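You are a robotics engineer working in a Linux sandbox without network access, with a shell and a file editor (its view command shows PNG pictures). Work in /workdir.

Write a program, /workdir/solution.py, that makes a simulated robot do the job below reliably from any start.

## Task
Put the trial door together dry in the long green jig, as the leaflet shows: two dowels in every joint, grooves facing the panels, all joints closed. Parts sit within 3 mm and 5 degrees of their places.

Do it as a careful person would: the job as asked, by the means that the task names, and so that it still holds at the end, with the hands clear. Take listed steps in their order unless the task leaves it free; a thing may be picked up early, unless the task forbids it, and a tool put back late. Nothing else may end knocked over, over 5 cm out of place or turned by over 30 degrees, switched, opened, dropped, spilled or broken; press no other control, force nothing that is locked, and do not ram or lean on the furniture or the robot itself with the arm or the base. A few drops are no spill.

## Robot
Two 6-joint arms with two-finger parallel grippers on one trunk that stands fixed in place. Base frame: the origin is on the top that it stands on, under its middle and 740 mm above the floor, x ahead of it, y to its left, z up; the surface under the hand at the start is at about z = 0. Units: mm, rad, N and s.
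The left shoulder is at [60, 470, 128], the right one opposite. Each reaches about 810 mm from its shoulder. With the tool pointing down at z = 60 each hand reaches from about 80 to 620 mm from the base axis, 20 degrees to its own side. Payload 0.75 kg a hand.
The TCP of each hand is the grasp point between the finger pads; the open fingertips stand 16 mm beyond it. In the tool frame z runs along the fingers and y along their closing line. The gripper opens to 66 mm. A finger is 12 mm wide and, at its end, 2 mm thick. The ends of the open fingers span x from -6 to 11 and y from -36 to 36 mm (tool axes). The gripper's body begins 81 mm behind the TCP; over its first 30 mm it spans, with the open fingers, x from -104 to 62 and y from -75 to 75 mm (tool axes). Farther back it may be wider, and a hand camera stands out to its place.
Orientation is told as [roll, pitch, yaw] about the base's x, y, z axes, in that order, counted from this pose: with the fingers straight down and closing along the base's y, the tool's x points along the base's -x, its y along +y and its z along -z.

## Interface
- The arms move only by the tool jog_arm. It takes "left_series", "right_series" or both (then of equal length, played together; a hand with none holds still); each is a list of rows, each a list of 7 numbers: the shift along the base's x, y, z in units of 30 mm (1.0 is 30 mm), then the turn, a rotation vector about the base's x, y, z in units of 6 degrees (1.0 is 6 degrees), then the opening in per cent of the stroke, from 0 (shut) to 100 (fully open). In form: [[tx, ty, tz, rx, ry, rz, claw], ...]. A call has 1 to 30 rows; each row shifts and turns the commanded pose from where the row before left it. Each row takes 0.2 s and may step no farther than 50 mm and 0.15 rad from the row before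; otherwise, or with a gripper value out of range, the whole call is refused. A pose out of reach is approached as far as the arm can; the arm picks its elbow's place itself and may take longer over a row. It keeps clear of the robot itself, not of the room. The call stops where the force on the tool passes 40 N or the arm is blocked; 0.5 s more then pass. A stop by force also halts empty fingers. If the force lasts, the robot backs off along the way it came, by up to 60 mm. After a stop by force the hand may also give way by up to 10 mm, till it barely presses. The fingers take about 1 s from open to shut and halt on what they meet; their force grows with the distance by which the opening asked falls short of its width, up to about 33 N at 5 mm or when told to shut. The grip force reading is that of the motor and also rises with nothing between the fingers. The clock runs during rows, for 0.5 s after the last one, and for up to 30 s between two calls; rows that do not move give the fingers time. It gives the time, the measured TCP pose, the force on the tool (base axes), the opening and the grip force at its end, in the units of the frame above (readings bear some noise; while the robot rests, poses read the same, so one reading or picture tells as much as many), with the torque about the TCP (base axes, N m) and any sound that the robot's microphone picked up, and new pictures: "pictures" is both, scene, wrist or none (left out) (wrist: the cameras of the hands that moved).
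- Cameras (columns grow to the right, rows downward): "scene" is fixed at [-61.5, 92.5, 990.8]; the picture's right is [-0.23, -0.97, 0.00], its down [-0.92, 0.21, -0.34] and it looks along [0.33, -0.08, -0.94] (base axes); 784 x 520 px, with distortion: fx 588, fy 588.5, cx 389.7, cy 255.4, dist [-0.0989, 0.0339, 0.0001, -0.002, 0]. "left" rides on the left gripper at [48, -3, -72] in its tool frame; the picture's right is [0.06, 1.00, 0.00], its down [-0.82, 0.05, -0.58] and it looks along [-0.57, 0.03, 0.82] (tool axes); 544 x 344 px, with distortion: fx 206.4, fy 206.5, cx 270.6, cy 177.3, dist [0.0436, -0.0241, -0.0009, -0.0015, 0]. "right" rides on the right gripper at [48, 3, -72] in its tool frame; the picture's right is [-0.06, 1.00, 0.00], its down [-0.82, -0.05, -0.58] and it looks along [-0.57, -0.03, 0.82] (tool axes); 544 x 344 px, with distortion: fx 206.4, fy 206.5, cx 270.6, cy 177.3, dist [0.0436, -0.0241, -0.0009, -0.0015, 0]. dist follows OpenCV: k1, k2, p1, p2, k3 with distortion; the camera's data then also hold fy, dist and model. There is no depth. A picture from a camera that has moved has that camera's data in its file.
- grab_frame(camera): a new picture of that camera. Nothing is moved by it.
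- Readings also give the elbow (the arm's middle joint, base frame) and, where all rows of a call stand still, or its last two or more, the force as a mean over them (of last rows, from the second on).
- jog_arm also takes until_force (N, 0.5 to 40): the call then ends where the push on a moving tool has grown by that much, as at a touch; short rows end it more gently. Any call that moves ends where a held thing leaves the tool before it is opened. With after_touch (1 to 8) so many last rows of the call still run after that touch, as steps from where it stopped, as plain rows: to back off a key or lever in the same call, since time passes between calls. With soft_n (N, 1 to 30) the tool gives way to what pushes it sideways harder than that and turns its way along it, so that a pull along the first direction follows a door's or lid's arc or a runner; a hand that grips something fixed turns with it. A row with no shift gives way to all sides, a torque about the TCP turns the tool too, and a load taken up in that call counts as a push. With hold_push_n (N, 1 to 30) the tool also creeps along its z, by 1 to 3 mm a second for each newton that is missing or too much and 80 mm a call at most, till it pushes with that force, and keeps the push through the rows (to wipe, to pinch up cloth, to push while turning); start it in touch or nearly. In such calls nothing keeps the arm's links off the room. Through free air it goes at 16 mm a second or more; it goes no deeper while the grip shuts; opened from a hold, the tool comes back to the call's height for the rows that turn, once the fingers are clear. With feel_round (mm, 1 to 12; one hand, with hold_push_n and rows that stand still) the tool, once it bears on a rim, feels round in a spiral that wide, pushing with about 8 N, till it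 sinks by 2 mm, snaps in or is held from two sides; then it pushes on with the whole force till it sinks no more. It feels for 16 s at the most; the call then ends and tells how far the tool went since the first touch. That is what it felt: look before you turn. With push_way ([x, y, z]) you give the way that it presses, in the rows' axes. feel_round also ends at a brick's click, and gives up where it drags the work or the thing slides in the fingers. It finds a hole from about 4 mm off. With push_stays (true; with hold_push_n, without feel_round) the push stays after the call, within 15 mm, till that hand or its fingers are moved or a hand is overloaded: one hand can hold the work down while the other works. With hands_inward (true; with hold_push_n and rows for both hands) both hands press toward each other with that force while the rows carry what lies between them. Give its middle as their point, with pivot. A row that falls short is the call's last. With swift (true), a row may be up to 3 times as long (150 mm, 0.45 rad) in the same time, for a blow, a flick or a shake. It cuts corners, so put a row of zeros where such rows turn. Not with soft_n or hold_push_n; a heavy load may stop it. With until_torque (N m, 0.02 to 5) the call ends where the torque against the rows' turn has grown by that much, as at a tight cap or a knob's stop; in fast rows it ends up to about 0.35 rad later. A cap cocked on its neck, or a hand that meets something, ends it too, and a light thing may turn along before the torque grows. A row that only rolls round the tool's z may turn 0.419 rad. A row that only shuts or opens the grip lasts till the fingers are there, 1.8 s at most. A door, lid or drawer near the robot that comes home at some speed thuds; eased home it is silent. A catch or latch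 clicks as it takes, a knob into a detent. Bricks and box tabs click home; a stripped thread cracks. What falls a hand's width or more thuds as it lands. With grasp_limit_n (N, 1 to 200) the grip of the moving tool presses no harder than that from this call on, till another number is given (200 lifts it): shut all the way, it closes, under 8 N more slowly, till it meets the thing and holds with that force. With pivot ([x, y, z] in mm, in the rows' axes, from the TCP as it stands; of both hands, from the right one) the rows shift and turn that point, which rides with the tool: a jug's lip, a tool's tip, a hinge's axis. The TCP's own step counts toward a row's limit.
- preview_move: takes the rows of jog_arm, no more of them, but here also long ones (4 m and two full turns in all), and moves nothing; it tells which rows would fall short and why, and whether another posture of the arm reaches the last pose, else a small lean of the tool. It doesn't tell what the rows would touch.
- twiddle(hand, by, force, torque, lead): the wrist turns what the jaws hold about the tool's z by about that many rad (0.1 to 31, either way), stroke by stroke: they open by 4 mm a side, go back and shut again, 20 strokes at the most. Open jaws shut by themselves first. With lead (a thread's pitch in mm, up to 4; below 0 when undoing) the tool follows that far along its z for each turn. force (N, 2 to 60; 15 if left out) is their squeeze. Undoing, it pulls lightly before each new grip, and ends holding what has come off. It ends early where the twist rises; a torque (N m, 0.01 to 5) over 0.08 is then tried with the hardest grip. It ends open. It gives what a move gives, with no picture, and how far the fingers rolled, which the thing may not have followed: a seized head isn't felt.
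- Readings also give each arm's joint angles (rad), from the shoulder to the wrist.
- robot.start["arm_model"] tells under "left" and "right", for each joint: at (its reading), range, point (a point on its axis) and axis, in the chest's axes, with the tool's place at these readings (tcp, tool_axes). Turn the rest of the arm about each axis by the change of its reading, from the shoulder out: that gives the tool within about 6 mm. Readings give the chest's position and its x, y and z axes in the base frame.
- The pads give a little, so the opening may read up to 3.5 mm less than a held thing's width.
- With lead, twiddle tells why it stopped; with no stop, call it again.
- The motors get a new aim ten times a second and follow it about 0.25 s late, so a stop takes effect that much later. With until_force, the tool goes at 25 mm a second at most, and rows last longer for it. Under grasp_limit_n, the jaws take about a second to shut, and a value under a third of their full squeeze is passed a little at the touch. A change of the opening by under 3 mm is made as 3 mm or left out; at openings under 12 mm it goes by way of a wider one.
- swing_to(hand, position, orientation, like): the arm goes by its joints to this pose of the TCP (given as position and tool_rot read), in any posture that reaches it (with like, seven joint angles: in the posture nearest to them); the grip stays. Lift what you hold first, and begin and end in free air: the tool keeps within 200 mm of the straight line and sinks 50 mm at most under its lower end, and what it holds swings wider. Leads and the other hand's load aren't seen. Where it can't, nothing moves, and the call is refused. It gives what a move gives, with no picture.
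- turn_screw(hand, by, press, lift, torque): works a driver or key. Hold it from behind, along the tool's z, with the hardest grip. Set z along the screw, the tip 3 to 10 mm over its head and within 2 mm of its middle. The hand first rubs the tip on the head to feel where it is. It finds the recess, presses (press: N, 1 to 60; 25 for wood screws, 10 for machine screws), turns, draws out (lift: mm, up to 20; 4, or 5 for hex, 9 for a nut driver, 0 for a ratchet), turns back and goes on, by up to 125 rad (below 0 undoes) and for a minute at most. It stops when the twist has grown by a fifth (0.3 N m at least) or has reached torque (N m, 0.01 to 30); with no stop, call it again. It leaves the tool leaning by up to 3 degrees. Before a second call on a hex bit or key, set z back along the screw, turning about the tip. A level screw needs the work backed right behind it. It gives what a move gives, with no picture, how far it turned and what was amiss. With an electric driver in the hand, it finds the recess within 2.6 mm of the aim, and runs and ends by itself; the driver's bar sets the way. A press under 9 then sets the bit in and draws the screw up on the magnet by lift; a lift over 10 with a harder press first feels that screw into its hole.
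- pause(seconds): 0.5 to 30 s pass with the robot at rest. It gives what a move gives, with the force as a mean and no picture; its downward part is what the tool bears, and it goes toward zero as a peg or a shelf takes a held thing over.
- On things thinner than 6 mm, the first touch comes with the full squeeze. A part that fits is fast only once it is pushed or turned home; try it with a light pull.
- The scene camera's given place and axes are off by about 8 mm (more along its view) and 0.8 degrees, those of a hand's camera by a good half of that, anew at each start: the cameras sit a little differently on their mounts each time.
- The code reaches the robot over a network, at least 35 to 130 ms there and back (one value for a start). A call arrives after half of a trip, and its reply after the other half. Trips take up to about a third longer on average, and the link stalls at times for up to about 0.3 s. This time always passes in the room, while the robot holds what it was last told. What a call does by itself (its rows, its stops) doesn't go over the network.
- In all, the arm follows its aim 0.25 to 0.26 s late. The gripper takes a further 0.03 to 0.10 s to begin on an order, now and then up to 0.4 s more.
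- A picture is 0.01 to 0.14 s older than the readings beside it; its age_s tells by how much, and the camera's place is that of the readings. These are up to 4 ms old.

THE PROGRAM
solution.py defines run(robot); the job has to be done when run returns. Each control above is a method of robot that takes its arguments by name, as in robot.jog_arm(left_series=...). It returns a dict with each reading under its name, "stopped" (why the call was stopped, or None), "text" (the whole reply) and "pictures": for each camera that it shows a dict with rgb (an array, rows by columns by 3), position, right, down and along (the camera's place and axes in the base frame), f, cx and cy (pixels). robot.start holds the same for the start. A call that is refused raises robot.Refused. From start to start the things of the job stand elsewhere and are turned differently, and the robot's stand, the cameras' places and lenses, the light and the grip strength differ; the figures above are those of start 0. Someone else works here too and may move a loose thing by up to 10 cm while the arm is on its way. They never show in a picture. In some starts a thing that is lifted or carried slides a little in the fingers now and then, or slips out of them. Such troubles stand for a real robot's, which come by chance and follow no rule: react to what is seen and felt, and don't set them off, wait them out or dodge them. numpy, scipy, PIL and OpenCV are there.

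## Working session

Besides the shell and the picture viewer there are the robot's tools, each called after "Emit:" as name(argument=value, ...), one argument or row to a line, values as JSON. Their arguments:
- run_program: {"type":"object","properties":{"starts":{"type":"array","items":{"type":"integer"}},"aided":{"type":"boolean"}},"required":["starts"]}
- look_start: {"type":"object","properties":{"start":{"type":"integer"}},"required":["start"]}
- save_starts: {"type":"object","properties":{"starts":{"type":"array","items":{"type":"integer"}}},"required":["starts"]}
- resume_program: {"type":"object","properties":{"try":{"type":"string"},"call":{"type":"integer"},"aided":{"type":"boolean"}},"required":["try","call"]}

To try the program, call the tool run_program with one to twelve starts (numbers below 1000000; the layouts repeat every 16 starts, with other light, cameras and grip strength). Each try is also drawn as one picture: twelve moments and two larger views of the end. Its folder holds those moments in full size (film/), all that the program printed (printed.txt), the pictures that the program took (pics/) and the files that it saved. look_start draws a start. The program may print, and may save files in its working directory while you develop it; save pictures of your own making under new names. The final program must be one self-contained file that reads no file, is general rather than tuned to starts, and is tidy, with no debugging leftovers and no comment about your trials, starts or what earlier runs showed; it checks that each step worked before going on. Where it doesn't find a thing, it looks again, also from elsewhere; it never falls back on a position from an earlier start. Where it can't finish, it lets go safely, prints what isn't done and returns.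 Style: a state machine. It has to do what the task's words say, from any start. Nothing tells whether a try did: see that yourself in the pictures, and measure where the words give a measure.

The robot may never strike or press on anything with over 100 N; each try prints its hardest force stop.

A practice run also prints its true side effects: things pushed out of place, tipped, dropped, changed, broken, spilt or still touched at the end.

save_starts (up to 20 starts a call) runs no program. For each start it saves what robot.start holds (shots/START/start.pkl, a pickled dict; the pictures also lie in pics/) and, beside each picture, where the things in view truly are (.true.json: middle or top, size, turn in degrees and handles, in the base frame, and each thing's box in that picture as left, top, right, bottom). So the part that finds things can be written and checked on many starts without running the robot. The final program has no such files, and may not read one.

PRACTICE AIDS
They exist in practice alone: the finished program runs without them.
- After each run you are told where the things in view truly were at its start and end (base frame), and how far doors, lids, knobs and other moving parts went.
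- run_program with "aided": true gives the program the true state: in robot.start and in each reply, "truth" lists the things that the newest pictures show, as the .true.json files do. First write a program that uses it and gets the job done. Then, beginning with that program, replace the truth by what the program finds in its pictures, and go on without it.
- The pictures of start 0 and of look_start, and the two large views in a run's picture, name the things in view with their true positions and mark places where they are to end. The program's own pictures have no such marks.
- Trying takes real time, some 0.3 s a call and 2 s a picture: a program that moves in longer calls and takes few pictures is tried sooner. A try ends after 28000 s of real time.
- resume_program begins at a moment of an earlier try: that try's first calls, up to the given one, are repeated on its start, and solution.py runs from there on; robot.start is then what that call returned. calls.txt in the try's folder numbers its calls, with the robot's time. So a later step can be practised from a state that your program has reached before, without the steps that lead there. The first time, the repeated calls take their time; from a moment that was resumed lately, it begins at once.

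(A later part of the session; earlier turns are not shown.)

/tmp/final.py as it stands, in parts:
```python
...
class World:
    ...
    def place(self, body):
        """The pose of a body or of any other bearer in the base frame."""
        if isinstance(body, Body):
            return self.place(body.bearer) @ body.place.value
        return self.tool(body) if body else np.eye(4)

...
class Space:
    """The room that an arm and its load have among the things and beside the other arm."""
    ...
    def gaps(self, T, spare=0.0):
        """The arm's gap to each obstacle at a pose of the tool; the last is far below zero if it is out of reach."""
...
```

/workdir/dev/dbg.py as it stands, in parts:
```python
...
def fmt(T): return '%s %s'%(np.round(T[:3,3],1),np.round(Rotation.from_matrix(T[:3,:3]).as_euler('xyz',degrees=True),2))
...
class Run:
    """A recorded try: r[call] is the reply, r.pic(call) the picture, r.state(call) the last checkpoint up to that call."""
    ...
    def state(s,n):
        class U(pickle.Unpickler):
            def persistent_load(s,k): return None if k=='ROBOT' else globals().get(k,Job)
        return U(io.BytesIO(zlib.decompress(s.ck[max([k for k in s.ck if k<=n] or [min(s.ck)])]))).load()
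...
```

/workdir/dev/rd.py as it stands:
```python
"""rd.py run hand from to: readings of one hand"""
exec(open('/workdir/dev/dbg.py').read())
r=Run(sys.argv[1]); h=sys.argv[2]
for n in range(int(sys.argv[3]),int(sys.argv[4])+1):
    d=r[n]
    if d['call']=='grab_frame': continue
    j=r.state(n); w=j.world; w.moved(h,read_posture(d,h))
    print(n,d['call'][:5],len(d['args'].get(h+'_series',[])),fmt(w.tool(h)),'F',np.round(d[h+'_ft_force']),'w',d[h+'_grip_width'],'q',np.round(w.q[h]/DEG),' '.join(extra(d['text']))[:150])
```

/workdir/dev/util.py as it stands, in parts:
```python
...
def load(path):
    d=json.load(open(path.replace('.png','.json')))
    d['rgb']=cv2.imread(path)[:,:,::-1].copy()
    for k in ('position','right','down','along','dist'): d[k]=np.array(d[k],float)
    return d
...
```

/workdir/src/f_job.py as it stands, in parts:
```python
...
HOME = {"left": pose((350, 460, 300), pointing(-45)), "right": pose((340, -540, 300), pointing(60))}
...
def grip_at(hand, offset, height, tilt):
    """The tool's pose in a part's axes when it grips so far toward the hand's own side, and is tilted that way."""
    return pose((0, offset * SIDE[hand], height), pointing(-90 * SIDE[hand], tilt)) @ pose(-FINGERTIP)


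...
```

View /workdir/pics/a.png

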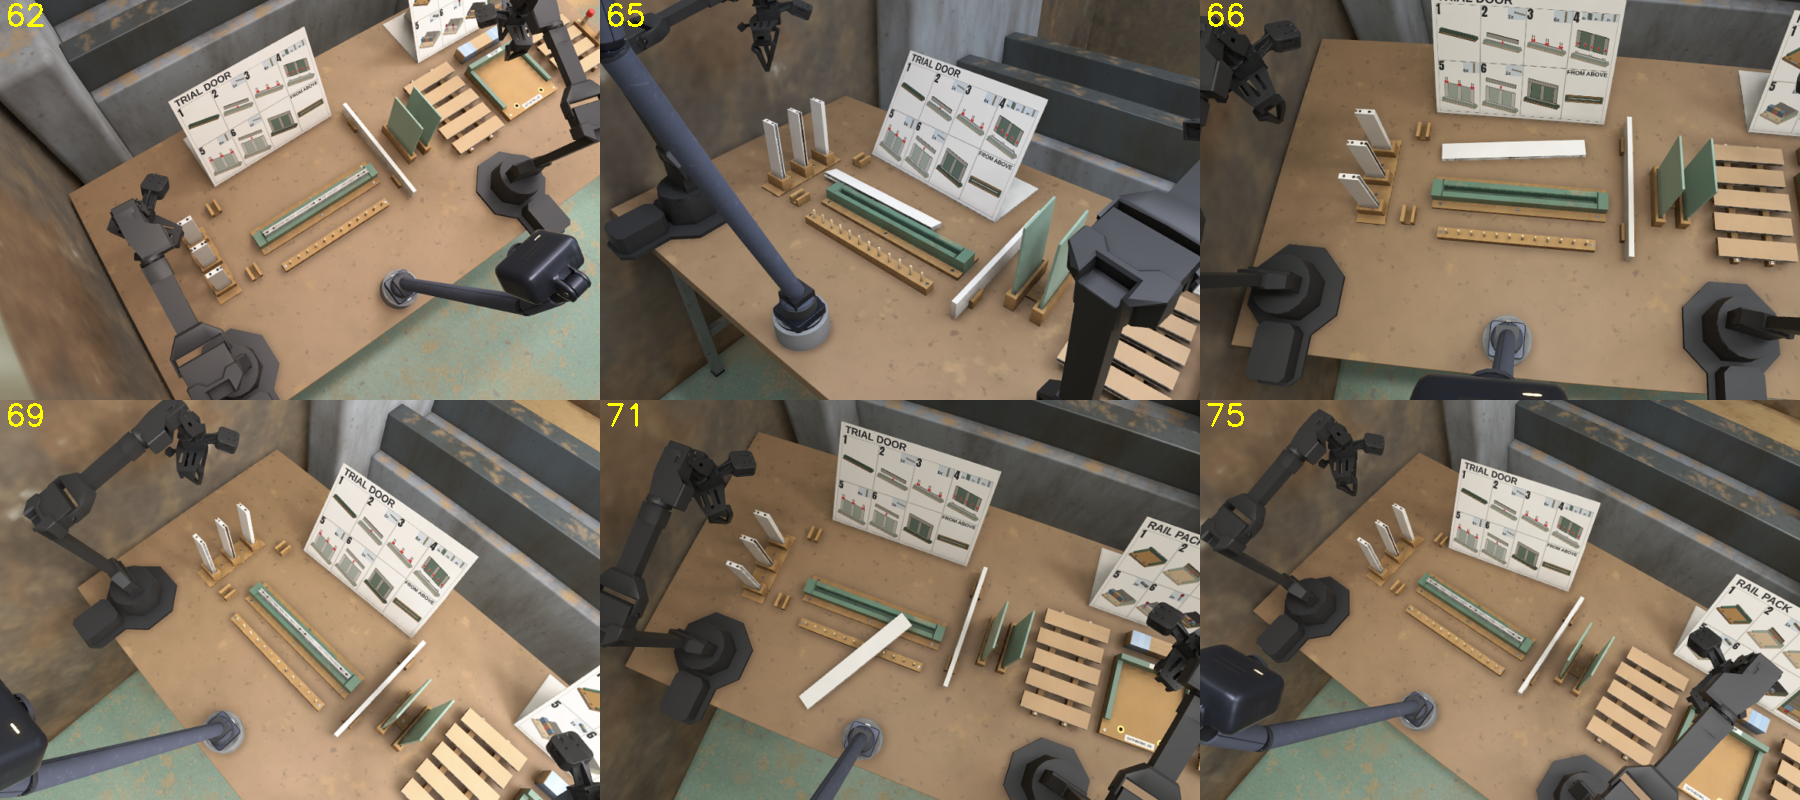

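```bash
cd /workdir && dev/lr 064_start71 88 140 150 | head -40; python3 dev/rd.py 064_start71 left 102 109 | cut -c1-330; cat > /tmp/g66.py <<'EOF'
exec(open('/workdir/dev/dbg.py').read())
r=Run('064_start66'); j=r.state(89); w=j.world
b=w.bodies[-1]; print(b.shape.size,fmt(w.place(b)))
sp=Space(j.rig,'left',1.0,[b],[HOME['right']],58)
for tilt in (0,9,18,27):
    T=w.place(b)@grip_at('left',0,3,tilt); print(tilt,sp.gaps(T,4))
EOF
python3 /tmp/g66.py; python3 - <<'EOF'
import glob,json
for s in range(16):
    for f in glob.glob(f'/workdir/shots/{s}/pics/*scene.true.json'):
        d=json.load(open(f)); d=d if isinstance(d,list) else d.get('things',d)
        print(s,[(t.get('middle'),t.get('size')) for t in d if 'leaflet' in str(t.get('name',t))])
EOF
```

```text
[88] groove 0.481268
[91] ## take_over bottom rail t=292
[96] look [0.79 0.6 ]
[96] offered 0.8865979381443299
[103] width 11.2 26.8
[105] RELAX REFUSED
[106] RELAX REFUSED
[107] TROUBLE take_over a move was cut short
[107] ## take_over bottom rail t=326
[109] RELAX REFUSED
[110] RELAX REFUSED
[111] TROUBLE take_over a move was cut short
[111] ## take_over bottom rail t=330
[113] RELAX REFUSED
[115] TROUBLE take_over a move was cut short
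[115] ## take_over bottom rail t=335
[117] RELAX REFUSED
[119] TROUBLE take_over a move was cut short
[119] ## take_over bottom rail t=339
[123] TROUBLE take_over a move was cut short
[123] ## take_over bottom rail t=343
[127] TROUBLE take_over a move was cut short
[127] ## take_over bottom rail t=346
[131] TROUBLE take_over a move was cut short
[131] ## give_up bottom rail t=350
[133] TROUBLE give_up there is no free way
[133] ## withdraw bottom rail t=359
[135] ## retire bottom rail t=369
[138] ## report bottom rail t=382
[138] real 815.8565680980682
102 jog_a 0 [213.9  75.5 286.2] [-133.57   -0.08   89.88] F [-8. 10. -7.] w 41.6 q [ 54.  31.  47.  43. 125. -14.] 
103 jog_a 0 [214.3  75.6 286.5] [-133.48   -0.02   89.97] F [-6.  9. -6.] w 41.6 q [ 53.  31.  47.  43. 125. -14.] 
104 jog_a 3 [214.2  76.  286.8] [-133.48   -0.08   89.86] F [-9. 11. -6.] w 58.4 q [ 53.  31.  47.  43. 125. -14.] 
105 jog_a 8 [214.8  75.8 288.1] [-133.63    0.02   89.86] F [-8. 10. -7.] w 58.4 q [ 53.  31.  46.  43. 125. -14.] left hand out of reach, approached as far as the arm can: row 1 (row 1: joint 5 at its end (1 is at the shoulder); short by 6.0 mm and 0.0 rad)
106 jog_a 4 [215.2  75.9 288.9] [-133.49    0.09   89.86] F [ 2. -1. -1.] w 58.4 q [ 53.  31.  46.  43. 126. -14.] 
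107 jog_a 0 [215.   76.1 289.1] [-133.49    0.04   89.82] F [ 1. -1. -1.] w 58.4 q [ 53.  31.  46.  43. 126. -14.] 
108 jog_a 3 [215.   76.1 289.1] [-133.49    0.04   89.82] F [ 0. -1. -0.] w 58.4 q [ 53.  31.  46.  43. 126. -14.] 
109 jog_a 8 [216.3  76.3 289.8] [-133.41    0.27   90.05] F [-4.  5. -5.] w 58.4 q [ 53.  31.  46.  43. 125. -14.] left hand out of reach, approached as far as the arm can: row 1 (row 1: joint 5 at its end (1 is at the shoulder); short by 9.0 mm and 0.017 rad)
[ 42. 346.  12.] [441.3  14.7   1.1] [-0.05  0.13  5.7 ]
0 [  262.71    80.     149.52    -5.51   397.63    39.26   146.33   174.63   223.31   285.32   122.78     0.01    57.51   219.36   201.87   186.79   174.7    166.2    161.83   159.25   159.95   164.81
   160.7    150.03   135.18   417.6      2.48 -1000.  ]
9 [ 274.38   80.    151.21   -5.33  422.17   37.71  158.73  200.54  245.67  308.34  125.68   23.43   78.7   229.79  211.01  194.31  180.25  169.43  162.45  157.83  156.38  158.65  165.33  175.97
  188.39  430.54    2.14 1000.  ]
18 [ 285.83   80.    152.9    -5.5   447.76   35.5   154.51  225.99  269.67  332.8   119.     44.35   83.03  240.14  220.17  202.    186.12  173.12  163.64  157.05  153.    153.09  157.36  165.96
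  178.31  447.58    1.74 1000.  ]
27 [ 296.69   80.    154.54   -5.7   473.74   32.44  149.26  250.55  294.7   358.1   104.55   57.65   76.52  246.6   227.45  209.66  192.15  177.17  165.35  156.94  150.3   148.3   150.15  156.63
  167.28  467.94    1.3  1000.  ]
```

```bash
cd /workdir && ls src dev && wc -l src/*.py && cat src/d_find.py
```

```text
dev:
dbg.py
dow.py
dumpstock.py
e1.py
e2.py
e3.py
e4.py
e_give.py
e_side.py
e_tip.py
e_top.py
e_view.py
ed.py
endz.py
entry.py
entry2.py
f1.py
f2.py
fin.py
givefit.py
go.py
go1.py
go2.py
go3.py
go4.py
go5.py
go6.py
grips.py
hd.py
inhand.py
jt.py
kin0.py
lead.py
leadfit.py
lean.py
leans.py
leans2.py
lg
lib0.py
low.py
lq
lr
mk.py
mkstock.py
model0.py
mont.py
moves.py
ov.py
palm.py
par
par2
pc.py
pf.py
plot.py
pr.py
rd.py
rec.py
rel.py
seen.py
sh.py
sid.py
splay.py
spot.py
t_cal.py
t_find.py
t_jig.py
t_plan.py
t_size.py
t_stock.py
t_survey.py
t_tip.py
tip.py
tipz.py
top.py
tp
util.py
views.py
vis0.py
x0.py
x1.py
x2.py
x2lib.py
x3.py
x4.py
x5.py
x9.py
ylean.py
z.py
zz.py

src:
a_core.py
b_shapes.py
c_vision.py
d_find.py
e_motion.py
f_job.py
   163 src/a_core.py
   163 src/b_shapes.py
   382 src/c_vision.py
   121 src/d_find.py
   296 src/e_motion.py
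   952 src/f_job.py
  2077 total
# ---------------------------------------------------------------------------- finding things

CELL = 3.0
BENCH_GRID = np.stack(np.meshgrid(np.arange(30, 660, CELL), np.arange(-500, 500, CELL), 0, indexing="ij"), -1)[:, :, 0]
UNSURE = (4, 4, 3, 0.01, 0.015, 0.04)


def paint_map(world, picture, paint):
    """How much each pixel has the colour of a paint, judged against the colour of the bench."""
    spots = picture.pixels(apply(inv(world.camera(picture)[0]), BENCH_GRID[:150:5, ::5]))
    shown = picture.shows(spots)
    if shown.sum() < 20:
        return None
    colour = (picture.tones[1] - np.median(sample(picture.tones[1], spots)[shown], 0))[..., 1:]
    wanted = (tone(COLOURS[paint]) - tone(COLOURS[BENCH]))[1:]
    strength = np.clip(colour @ wanted / (wanted @ wanted) * 2.5 - 0.4, 0, 1)
    return np.float32(strength * np.clip((unit(colour) @ unit(wanted) - 0.86) / 0.08, 0, 1))


def footprints(world, pictures, shape, heights, count):
    """The likeliest places on the bench for a block of a shape's paint and footprint that fills these heights."""
    size, (total, views) = shape.footprint, np.zeros((2,) + BENCH_GRID.shape[:2], np.float32)
    for picture in pictures:
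        view, painted = inv(world.camera(picture)[0]), paint_map(world, picture, shape.paint)
        if painted is None:
            continue
        known = picture.cover(0 * painted, [apply(view @ world.place(b), b.shape.corners) for b in world.bodies])
        for height in heights:
            spots = picture.pixels(apply(view, BENCH_GRID + height * Z))
            shown = picture.shows(spots) * (1 - sample(known, spots))
            total += shown * np.log(0.1 + sample(painted, spots))
            views += shown
    filled = np.exp((total + 0.3 * np.log(0.3)) / (views + 0.3))
    reach = int((norm(size) / 2 + 18) / CELL)
    around = np.moveaxis(np.mgrid[-reach:reach + 1, -reach:reach + 1], 0, -1) * CELL
    best, angles = np.zeros((2,) + filled.shape)
    for angle in np.arange(0, np.pi, 2 * CELL / max(size)):
        outside = (np.abs(around @ rot(Z * angle)[:2, :2]) - np.divide(size, 2)).max(-1)
        inner, ring = np.clip(0.5 - outside / CELL, 0, 1), (outside > 3) & (outside < 15)
        score = cv2.filter2D(filled, -1, np.float32(inner / inner.sum() - 1.2 * ring / ring.sum()))
        angles[score > best] = angle
        best = np.maximum(best, score)
    places = []
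    while len(places) < count and best.max() > 0.02:
        cell = np.unravel_index(best.argmax(), best.shape)
        places.append(pose(BENCH_GRID[cell], rot(Z * angles[cell])))
        best[(np.abs(apply(inv(places[-1]), BENCH_GRID)[..., :2]) < np.divide(size, 2) + 15).all(-1)] = 0
    return places


def find_standing(world, pictures, shapes, count=1, spread=UNSURE):
    """Adds up to so many things of like shapes to the world, those that the pictures bear out best."""
    _, long, high = shapes[0].size
    foot, veiled, leeway = (0, 0, 30) if shapes[0] in (JIG, RACK) else (HOLDER_FLOOR, min(HOLDER_TOP, 0.53 * high), 9)

    def fit(shape, place, doubt):
        body = world.add(shape, place, doubt)
        body.veiled = veiled
        sizes = [len(world.outline(picture, body)[0]) * world.random.uniform(0.3, 1) for picture in pictures]
        agreement(world, [pictures[k] for k in np.argsort(sizes)[::-1]], body)
        return body

    heights = np.linspace(max(veiled, 0.4 * high), foot + high - 3, 3)
    guesses = footprints(world, pictures, shapes[0], heights, count + 5)
    before, fits, found = world.state(), [], []
    for guess, shape, twist in product(guesses, shapes, (0, 8, -8)):
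        body = fit(shape, guess @ pose(foot * Z, rot(Z * twist / long)), spread)
        place = world.place(body)
        if abs(place[2, 3] - foot) < leeway and place[2, 2] > np.cos(4 * DEG):
            fits.append((agreement(world, pictures, body, need=np.inf), shape, place))
        world.restore(before)
    for score, shape, place in sorted(fits, key=lambda fit: -fit[0]):
        vacant = all(b.shape.distance(apply(inv(world.place(b)) @ place, high / 2 * Z)) > 8 for b in world.bodies)
        if vacant and score > 0.45: log('   fit', shape.size, fmt(place), int(score * 100))
        if vacant and score > (0.62 if long == RAIL_LONG else 0.5) and len(found) < count:
            found.append(fit(shape, place, np.multiply(spread, 0.25)))
    return found


def agreement(world, pictures, body, need=0.5, floor=20):
    """The share of a body's outline that the pictures show, marked down if little of it is in view."""
    shares, counts = np.array([world.observe(picture, body, need) for picture in pictures]).T
    return shares @ counts / (counts.sum() + floor)


def calibrate(world, pictures, bodies):
    """Fits fixed things to the pictures of one camera, in several orders because a first fit may mislead."""
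    def fit(first):
        for picture, body in product(pictures[first:] + pictures[:first], bodies):
            world.observe(picture, body)
        return np.mean([agreement(world, pictures, body, need=np.inf) for body in bodies])

    return world.best_of(fit, range(5))


def track(world, pictures, body, spread, about=(0, 0, 0), steady=False):
    """Fits a body that has likely moved by a spread about a point of it; unless it is steady, maybe much farther."""
    def fit(scale):
        world.loosen(body, np.multiply(spread, abs(scale)), about)
        share = agreement(world, pictures[::np.sign(scale)], body, floor=1)
        return share - caution * np.log(abs(scale)), share

    caution = 0.15 if body.shape is DOWEL else 0.03  # any two edges side by side look like a dowel
    return wider(body, caution, world.best_of(fit, (1,) if steady else (1, 5, -5, 25, -25)))[1]


def shade(world, pictures, body, points, beside):
    """How bright points of a body are against those to either side of them, in the view where they are darkest."""
    ratios = [1.0]
    for picture, slip in product(pictures, (-0.3, 0, 0.3)):
        camera = world.camera(picture)[0]
        shifts = np.outer(slip + np.array([0, 1, -1]), beside)
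        seen = apply(world.view(picture, body)[0], np.array(points) + shifts[:, None])
        spots = picture.pixels(seen)
        clear = world.cast(camera[:3, 3], seen[0] @ camera[:3, :3].T)[0] > 1 - 8 / seen[0, :, 2]
        clear &= picture.shows(spots).all(0) & (norm(spots[1] - spots[2], axis=1) > 4)
        if clear.sum() >= 2:
            light = sample(picture.sharp, spots)[:, clear].mean((1, 2)) + 5
            ratios.append(light[0] / light[1:].min())
    return min(ratios)
```

```bash
cd /workdir && cat src/a_core.py src/b_shapes.py
```

```text
"""Dry assembly of the trial door: two rails, three uprights, two panels and twelve dowels.

The shapes of the parts are known; their places are found in pictures.  One Kalman filter holds
the poses of all things together with the errors of the arms' joints and of the cameras' mounts,
and every picture refines it by the edges that it shows.  A state machine works down the leaflet.
Units are mm and rad.  Poses are 4 x 4 matrices in the base frame.
"""
from collections import Counter
from itertools import product, takewhile

import cv2
import numpy as np
from numpy.linalg import inv, norm
from scipy.spatial.distance import cdist
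from scipy.spatial.transform import Rotation

# ---------------------------------------------------------------------------------- geometry

X, Y, Z = np.eye(3)
DEG = np.pi / 180


def rot(vector):
    return cv2.Rodrigues(np.asarray(vector, float))[0]


def rotvec(matrix):
    return Rotation.from_matrix(matrix[:3, :3]).as_rotvec()


def pose(position=(0, 0, 0), rotation=np.eye(3)):
    T = np.eye(4)
    T[:3, :3], T[:3, 3] = rotation, position
    return T


def turn(vector, about=(0, 0, 0)):
    return pose(about - rot(vector) @ about, rot(vector))


def apply(T, points):
    return points @ T[:3, :3].T + T[:3, 3]


def adjoint(T):
    """Takes a small shift and turn from T's own axes into those that T is given in."""
    A = np.kron(np.eye(2), T[:3, :3])
    A[:3, 3:] = np.cross(T[:3, 3], T[:3, :3].T).T
    return A


def difference(goal, now):
    """The shift and the turn, in base axes, that lead from one pose to another."""
    return np.r_[goal[:3, 3] - now[:3, 3], rotvec(goal[:3, :3] @ now[:3, :3].T)]


def span(a, b):
    """How far apart two poses are, a turn being counted by the way that the wrist goes."""
    cosine = ((a[:3, :3] * b[:3, :3]).sum() - 1) / 2
    return max(norm(a[:3, 3] - b[:3, 3]), 220 * np.arccos(np.clip(cosine, -1, 1)))


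def shifted(T, d):
    """The pose that has this difference from another."""
    return pose(T[:3, 3] + d[:3], rot(d[3:]) @ T[:3, :3])


def straight(start, goal, step):
    """Poses along the straight way to a goal, at most a step apart."""
    count = int(span(goal, start) / step) + 1
    return [shifted(start, difference(goal, start) * (k + 1) / count) for k in range(count)]


def unit(v):
    return v / (norm(v, axis=-1, keepdims=True) + 1e-12)


def box_distance(points, half):
    """How far points lie outside a box round the origin; below zero inside it."""
    outside = np.abs(points) - half
    return norm(np.maximum(outside, 0), axis=-1) + np.minimum(outside.max(-1), 0)


def raised(T, height):
    return pose(height * Z) @ T


HALF_TURN = turn(Z * np.pi)

# -------------------------------------------------------------------------------- kinematics

SIDE = {"left": 1, "right": -1}
OTHER = {"left": "right", "right": "left"}
TOOL_DOWN = np.diag([-1.0, 1.0, -1.0])
UPPER_ARM, FOREARM, HAND = np.array([60.0, 0, 300]), 300.0, 199.7


def shoulder(hand):
    return np.array([60.0, 470 * SIDE[hand], 128])


def forward(hand, q):
    """The tool's pose, and for each of the six joints the twist of its axis (as columns)."""
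    roll = -SIDE[hand] * Z
    links = (0 * Z, UPPER_ARM, FOREARM * Z, 0 * Z, 0 * Z, HAND * Z)
    point, R, points, axes = shoulder(hand), np.eye(3), [], []
    for axis, angle, link in zip((roll, Y, Y, roll, Y, roll), q, links):
        points.append(point)
        axes.append(R @ axis)
        R = R @ rot(axis * angle)
        point = point + R @ link
    return pose(point, R), np.c_[np.cross(points, axes), axes].T


def effects(hand, q, point):
    """The shift of a point that rides with the tool, and the turn, that each joint gives (as columns)."""
    tool, axes = forward(hand, q)
    return adjoint(pose(-apply(tool, point))) @ axes


def inverse(hand, T):
    """Joint angles for a tool pose, elbow up; the arm is stretched toward what it cannot reach."""
    sign, upper = -SIDE[hand], norm(UPPER_ARM)
    wrist = T[:3, 3] - HAND * T[:3, 2] - shoulder(hand)
    bend = np.arccos(np.clip((wrist @ wrist - upper**2 - FOREARM**2) / (2 * upper * FOREARM), -1, 1))
    waist = np.arctan2(wrist[1], wrist[0])
    lean = np.arctan2(norm(wrist[:2]), wrist[2])
    lean -= np.arctan2(FOREARM * np.sin(bend), upper + FOREARM * np.cos(bend))
    crank = np.arctan2(UPPER_ARM[0], UPPER_ARM[2])
    R = (rot(Z * waist) @ rot(Y * (lean + bend))).T @ T[:3, :3]
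    return np.array([sign * waist, lean - crank, bend + crank, sign * np.arctan2(R[1, 2], R[0, 2]),
                     np.arccos(np.clip(R[2, 2], -1, 1)), sign * np.arctan2(R[2, 1], -R[2, 0])])


def elbow(hand, q):
    return shoulder(hand) + rot(-SIDE[hand] * Z * q[0]) @ rot(Y * q[1]) @ UPPER_ARM


def comfortable(hand, q, spare=0.0):
    """Whether a posture has so many degrees of travel to spare, and its elbow keeps off the wall on the left."""
    low, high = np.array([(26, -120, 15, -165), (150, 120, 121, 165)])
    within = (q[2:] / DEG > low + spare) & (q[2:] / DEG < high - spare)
    return within.all() and elbow(hand, q)[1] < 502


def read_pose(reply, hand):
    tilt = Rotation.from_euler("xyz", reply[hand + "_tool_rot"]).as_matrix()
    return pose(reply[hand + "_position"], tilt @ TOOL_DOWN)


def read_posture(reply, hand):
    """The joint readings, refined by the finer reading of the tool's pose."""
    q = np.delete(reply[hand + "_joint angles"], 2)
    weight = np.repeat([1 / 150, 2.0], 3)
    J, off = effects(hand, q, 0 * Z) * weight[:, None], difference(read_pose(reply, hand), forward(hand, q)[0])
    return q + np.linalg.solve(J.T @ J + np.eye(6), J.T @ (weight * off))


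def pointing(heading, tilt=0.0):
    """The tool's axes when its camera looks toward a heading and the fingers are tilted that way too."""
    return rot(Z * heading * DEG) @ rot(-Y * tilt * DEG) @ TOOL_DOWN


# ------------------------------------------------------------------------------------ shapes
# A shape's origin is the middle of its underside: x is through the door, y along it and z up.

THICK, WIDE, GROOVE_DEEP = 12.0, 42.0, 5.0
RAIL_LONG, RAIL_HIGH, UPRIGHT_LONG = 346.0, 42.0, 180.0
PANEL_THICK, PANEL_WIDE, PANEL_HIGH = 5.0, 118.0, 189.0
DOWEL_THICK, DOWEL_LONG = 6.0, 35.0
JOINTS, HOLES = (152.0, 0.0, -152.0), (10.0, -10.0)
RAIL_BORE, UPRIGHT_BORE = 15.0, 21.0
JIG_PLATE, JIG_FLOOR, JIG_TOP = 9.0, 12.0, 36.0
HOLDER_FLOOR, HOLDER_TOP = 5.0, 36.0
RACK_TOP, RACK_FLOOR, RACK_PITCH = 20.0, 8.0, 28.0

BENCH, WOOD, GREEN, WHITE, GREY, SAGE, HOLE, BEECH, VAGUE, BACKDROP = range(10)
COLOURS = np.array([(165, 125, 95), (195, 142, 80), (110, 150, 115), (240, 232, 222), (160, 152, 145),
                    (145, 170, 130), (40, 30, 20), (230, 190, 140), (0, 0, 0), (165, 125, 95)], float)


def box(paint, x, y, z):
    """Each extent is a pair of limits, or one number for a half width about zero."""
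    return np.array([np.sort(e) if np.ndim(e) else (-e, e) for e in (x, y, z)], float).T, paint


def hole(y, z):
    return y, z - 0.05, z + 0.05, DOWEL_THICK / 2, HOLE


class Shape:
    """Boxes and upright cylinders (y, bottom, top, radius, paint), with points along their edges."""

    def __init__(self, paint, boxes=(), pegs=()):
        self.paint, self.boxes, self.pegs = paint, list(boxes), list(pegs)
        limits = [b for b, _ in boxes] + [box(0, r, (y - r, y + r), (a, b))[0] for y, a, b, r, _ in pegs]
        self.limits = np.array([np.min(limits, (0, 1)), np.max(limits, (0, 1))])
        self.size = self.limits[1] - self.limits[0]
        self.footprint = np.ptp([b for b, p in boxes if p == paint] or limits, (0, 1))[:2]
        self.corners = np.stack(np.meshgrid(*self.limits.T), -1).reshape(-1, 3)
        points, ways = [], []
        for (low, high), _ in boxes:
            for axis in range(3):
                count = int((high - low)[axis] / 1.5)
                for u, v in ((0, 0), (0, 1), (1, 0), (1, 1)):
                    share = np.c_[(np.arange(count) + 0.5) / max(count, 1), np.full((count, 2), (u, v))]
                    points.append(low + np.roll(share, axis, 1) * (high - low))
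                    ways.append(np.tile(np.eye(3)[axis], (count, 1)))
        ring = np.array([rot(Z * a) @ X for a in np.arange(24) * 15 * DEG])
        for y, _, top, radius, colour in pegs:
            if colour == HOLE:
                points.append(ring * radius + (0, y, top))
                ways.append(np.cross(Z, ring))
        self.points = np.vstack(points + [np.zeros((0, 3))])
        self.ways = np.vstack(ways + [np.zeros((0, 3))])

    def distance(self, points):
        return box_distance(points - self.limits.mean(0), self.size / 2)

    def edges(self, eye):
        """Points on the edges and their directions; a dowel's outline depends on the eye's place."""
        points, ways = [self.points], [self.ways]
        for y, bottom, top, radius, colour in self.pegs:
            if colour == HOLE:
                continue
            toward = (eye - y * Y) * (1, 1, 0)
            half = np.arccos(min(radius / norm(toward), 1))
            heights = np.arange(bottom + 1, top - 0.5, 0.7)[:, None]
            for angle in (half, -half):
                points.append(y * Y + rot(Z * angle) @ unit(toward) * radius * 1.001 + heights * Z)
                ways.append(np.tile(Z, (len(heights), 1)))
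            ring = np.array([rot(Z * a) @ unit(toward) for a in np.linspace(-1.2, 1.2, 9)])
            for level, sign in ((top, -1), (top, 1), (bottom, 1)):
                points.append(sign * ring * radius + (0, y, level))
                ways.append(np.cross(Z, ring))
        return np.vstack(points), np.vstack(ways)

    def cast(self, eye, rays):
        """For each ray: how far along it the shape is hit, the paint there and the face's axis."""
        slope = 1 / np.where(np.abs(rays) < 1e-9, 1e-9, rays)
        depth, paint, face = np.full(len(rays), np.inf), np.zeros(len(rays), int), np.zeros(len(rays), int)

        def slabs(limits, rows):
            a, b = (limits[0] - eye) * slope[rows], (limits[1] - eye) * slope[rows]
            return np.minimum(a, b), np.maximum(a, b)

        def enter(near, far, colour):
            first = near.max(1)
            hit = (first < far.min(1)) & (first > 0) & (first < depth[rows])
            depth[rows[hit]], paint[rows[hit]], face[rows[hit]] = first[hit], colour, near.argmax(1)[hit]

        near, far = slabs(self.limits, slice(None))
        rows = np.flatnonzero(np.maximum(near.max(1), 0) < far.min(1))
        if len(rows):
            for limits, colour in self.boxes:
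                enter(*slabs(limits, rows), colour)
            for y, bottom, top, radius, colour in self.pegs:
                near, far = slabs(np.array([bottom * Z, top * Z]), rows)
                flat, off = rays[rows, :2], eye[:2] - (0, y)
                a, b = (flat**2).sum(1) + 1e-12, flat @ off
                root = np.sqrt(np.maximum(b * b - a * (off @ off - radius**2), 0))
                near[:, :2], far[:, :2] = ((-b - root) / a)[:, None], ((-b + root) / a)[:, None]
                enter(near, far, colour)
        return depth, paint, face


def rail_shape(groove_up):
    half, floor = RAIL_LONG / 2, RAIL_HIGH - GROOVE_DEEP
    cheeks = [box(WHITE, (3 * s, 6 * s), half, (0, RAIL_HIGH)) for s in (1, -1)]
    if not groove_up:
        return Shape(WHITE, cheeks + [box(WHITE, 3, half, (GROOVE_DEEP, RAIL_HIGH))])
    return Shape(WHITE, cheeks + [box(GREY, 3, half, (0, floor))],
                 [hole(y + dy, floor) for y in JOINTS for dy in HOLES])


def upright_shape(grooves):
    """A muntin has two grooves; a stile has one, on its +y side."""
    half = WIDE / 2
    core = (-half + GROOVE_DEEP * (grooves == 2), half - GROOVE_DEEP)
    cheeks = [box(WHITE, (3 * s, 6 * s), half, (0, UPRIGHT_LONG)) for s in (1, -1)]
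    return Shape(WHITE, cheeks + [box(WHITE, 3, core, (0, UPRIGHT_LONG))],
                 [hole(y, UPRIGHT_LONG) for y in HOLES])


JIG = Shape(GREEN, [box(GREEN, 20.2, 200.2, (JIG_PLATE, JIG_TOP)), box(WOOD, 39.5, 200.2, (0, JIG_PLATE))]
            + [box(VAGUE, x, y, (JIG_TOP, JIG_TOP + 0.1))
               for x, y in ((8.3, 175), (20, (174, 177.5)), (20, (-174, -177.5)))])
RACK = Shape(WOOD, [box(WOOD, 12, 175.5, (0, RACK_TOP))])
FULL_RACK = Shape(WOOD, RACK.boxes, [(RACK_PITCH * (i - 5.5), RACK_TOP, RACK_FLOOR + DOWEL_LONG - 0.7, DOWEL_THICK / 2,
                                      BEECH) for i in range(12)])
LOWER_RAIL, UPPER_RAIL = RAILS = rail_shape(True), rail_shape(False)
FALLEN_RAIL = Shape(WHITE, [box(WHITE, RAIL_HIGH / 2, RAIL_LONG / 2, (0, THICK))])
STILE, MUNTIN = UPRIGHTS = upright_shape(1), upright_shape(2)
ANY_UPRIGHT = Shape(WHITE, [box(WHITE, THICK / 2, WIDE / 2, (0, UPRIGHT_LONG))], STILE.pegs)
PANEL = Shape(SAGE, [box(SAGE, PANEL_THICK / 2, PANEL_WIDE / 2, (0, PANEL_HIGH))])
DOWEL = Shape(BEECH, pegs=[(0, 0.7, DOWEL_LONG - 0.7, DOWEL_THICK / 2, BEECH)])

# The outline of the finger on the +y side as its camera sees it, from the pad's plane, in tool axes.
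FINGER = np.array([(15.5, 14.6, -20), (8.2, 0.7, 16), (8.2, 0, 16), (-2, 0, 16), (-13.2, 3.1, -20)])
FINGERTIP, PALM = np.array([(3.0, 0, 16), (10, 0, -75)])
PALM_RIBS = np.array([(12.6, 0, -73), (-12.6, 0, -73)])  # the palm is open between them


def finger_outline(sign, opening):
    return (FINGER + Y * opening / 2) * (1, sign, 1)


# Rows of balls (centre and radius) that cover a finger and the rest of the hand, in tool axes.
FINGER_BALLS = np.vstack([np.linspace(*row) for row in (
    ((1, 1.5, 13.5, 3), (-12, 13, -45, 11), 10), ((5, 1.5, 13.5, 3), (14, 13, -45, 11), 10),
    ((1, 9, -25, 8), (1, 14, -70, 13), 4), ((-12, 14, -65, 13), (14, 14, -65, 13), 2))])
HAND_BALLS = np.vstack([np.linspace(*row) for row in (
    ((-10, -65, -92, 13), (-10, 65, -92, 13), 9), ((10, -65, -92, 13), (10, 65, -92, 13), 9),
    ((53, 0, -81, 15), (25, 0, -100, 12), 3), ((-30, 0, -125, 34), (-80, 0, -128, 34), 3),
    ((0, 0, -125, 38), (0, 0, -HAND, 38), 4))])


def arm_balls(hand, q, opening):
    """Balls in the base frame that cover an arm."""
    tool, middle = forward(hand, q)[0], elbow(hand, q)
    finger = FINGER_BALLS + (0, opening / 2, 0, 0)
    balls = np.vstack([finger, finger * (1, -1, 1, 1), HAND_BALLS])
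    balls[:, :3] = apply(tool, balls[:, :3])
    return np.vstack([balls, np.linspace(balls[-1], (*middle, 42), 9),
                      np.linspace((*middle, 50), (*shoulder(hand), 60), 6)])
```

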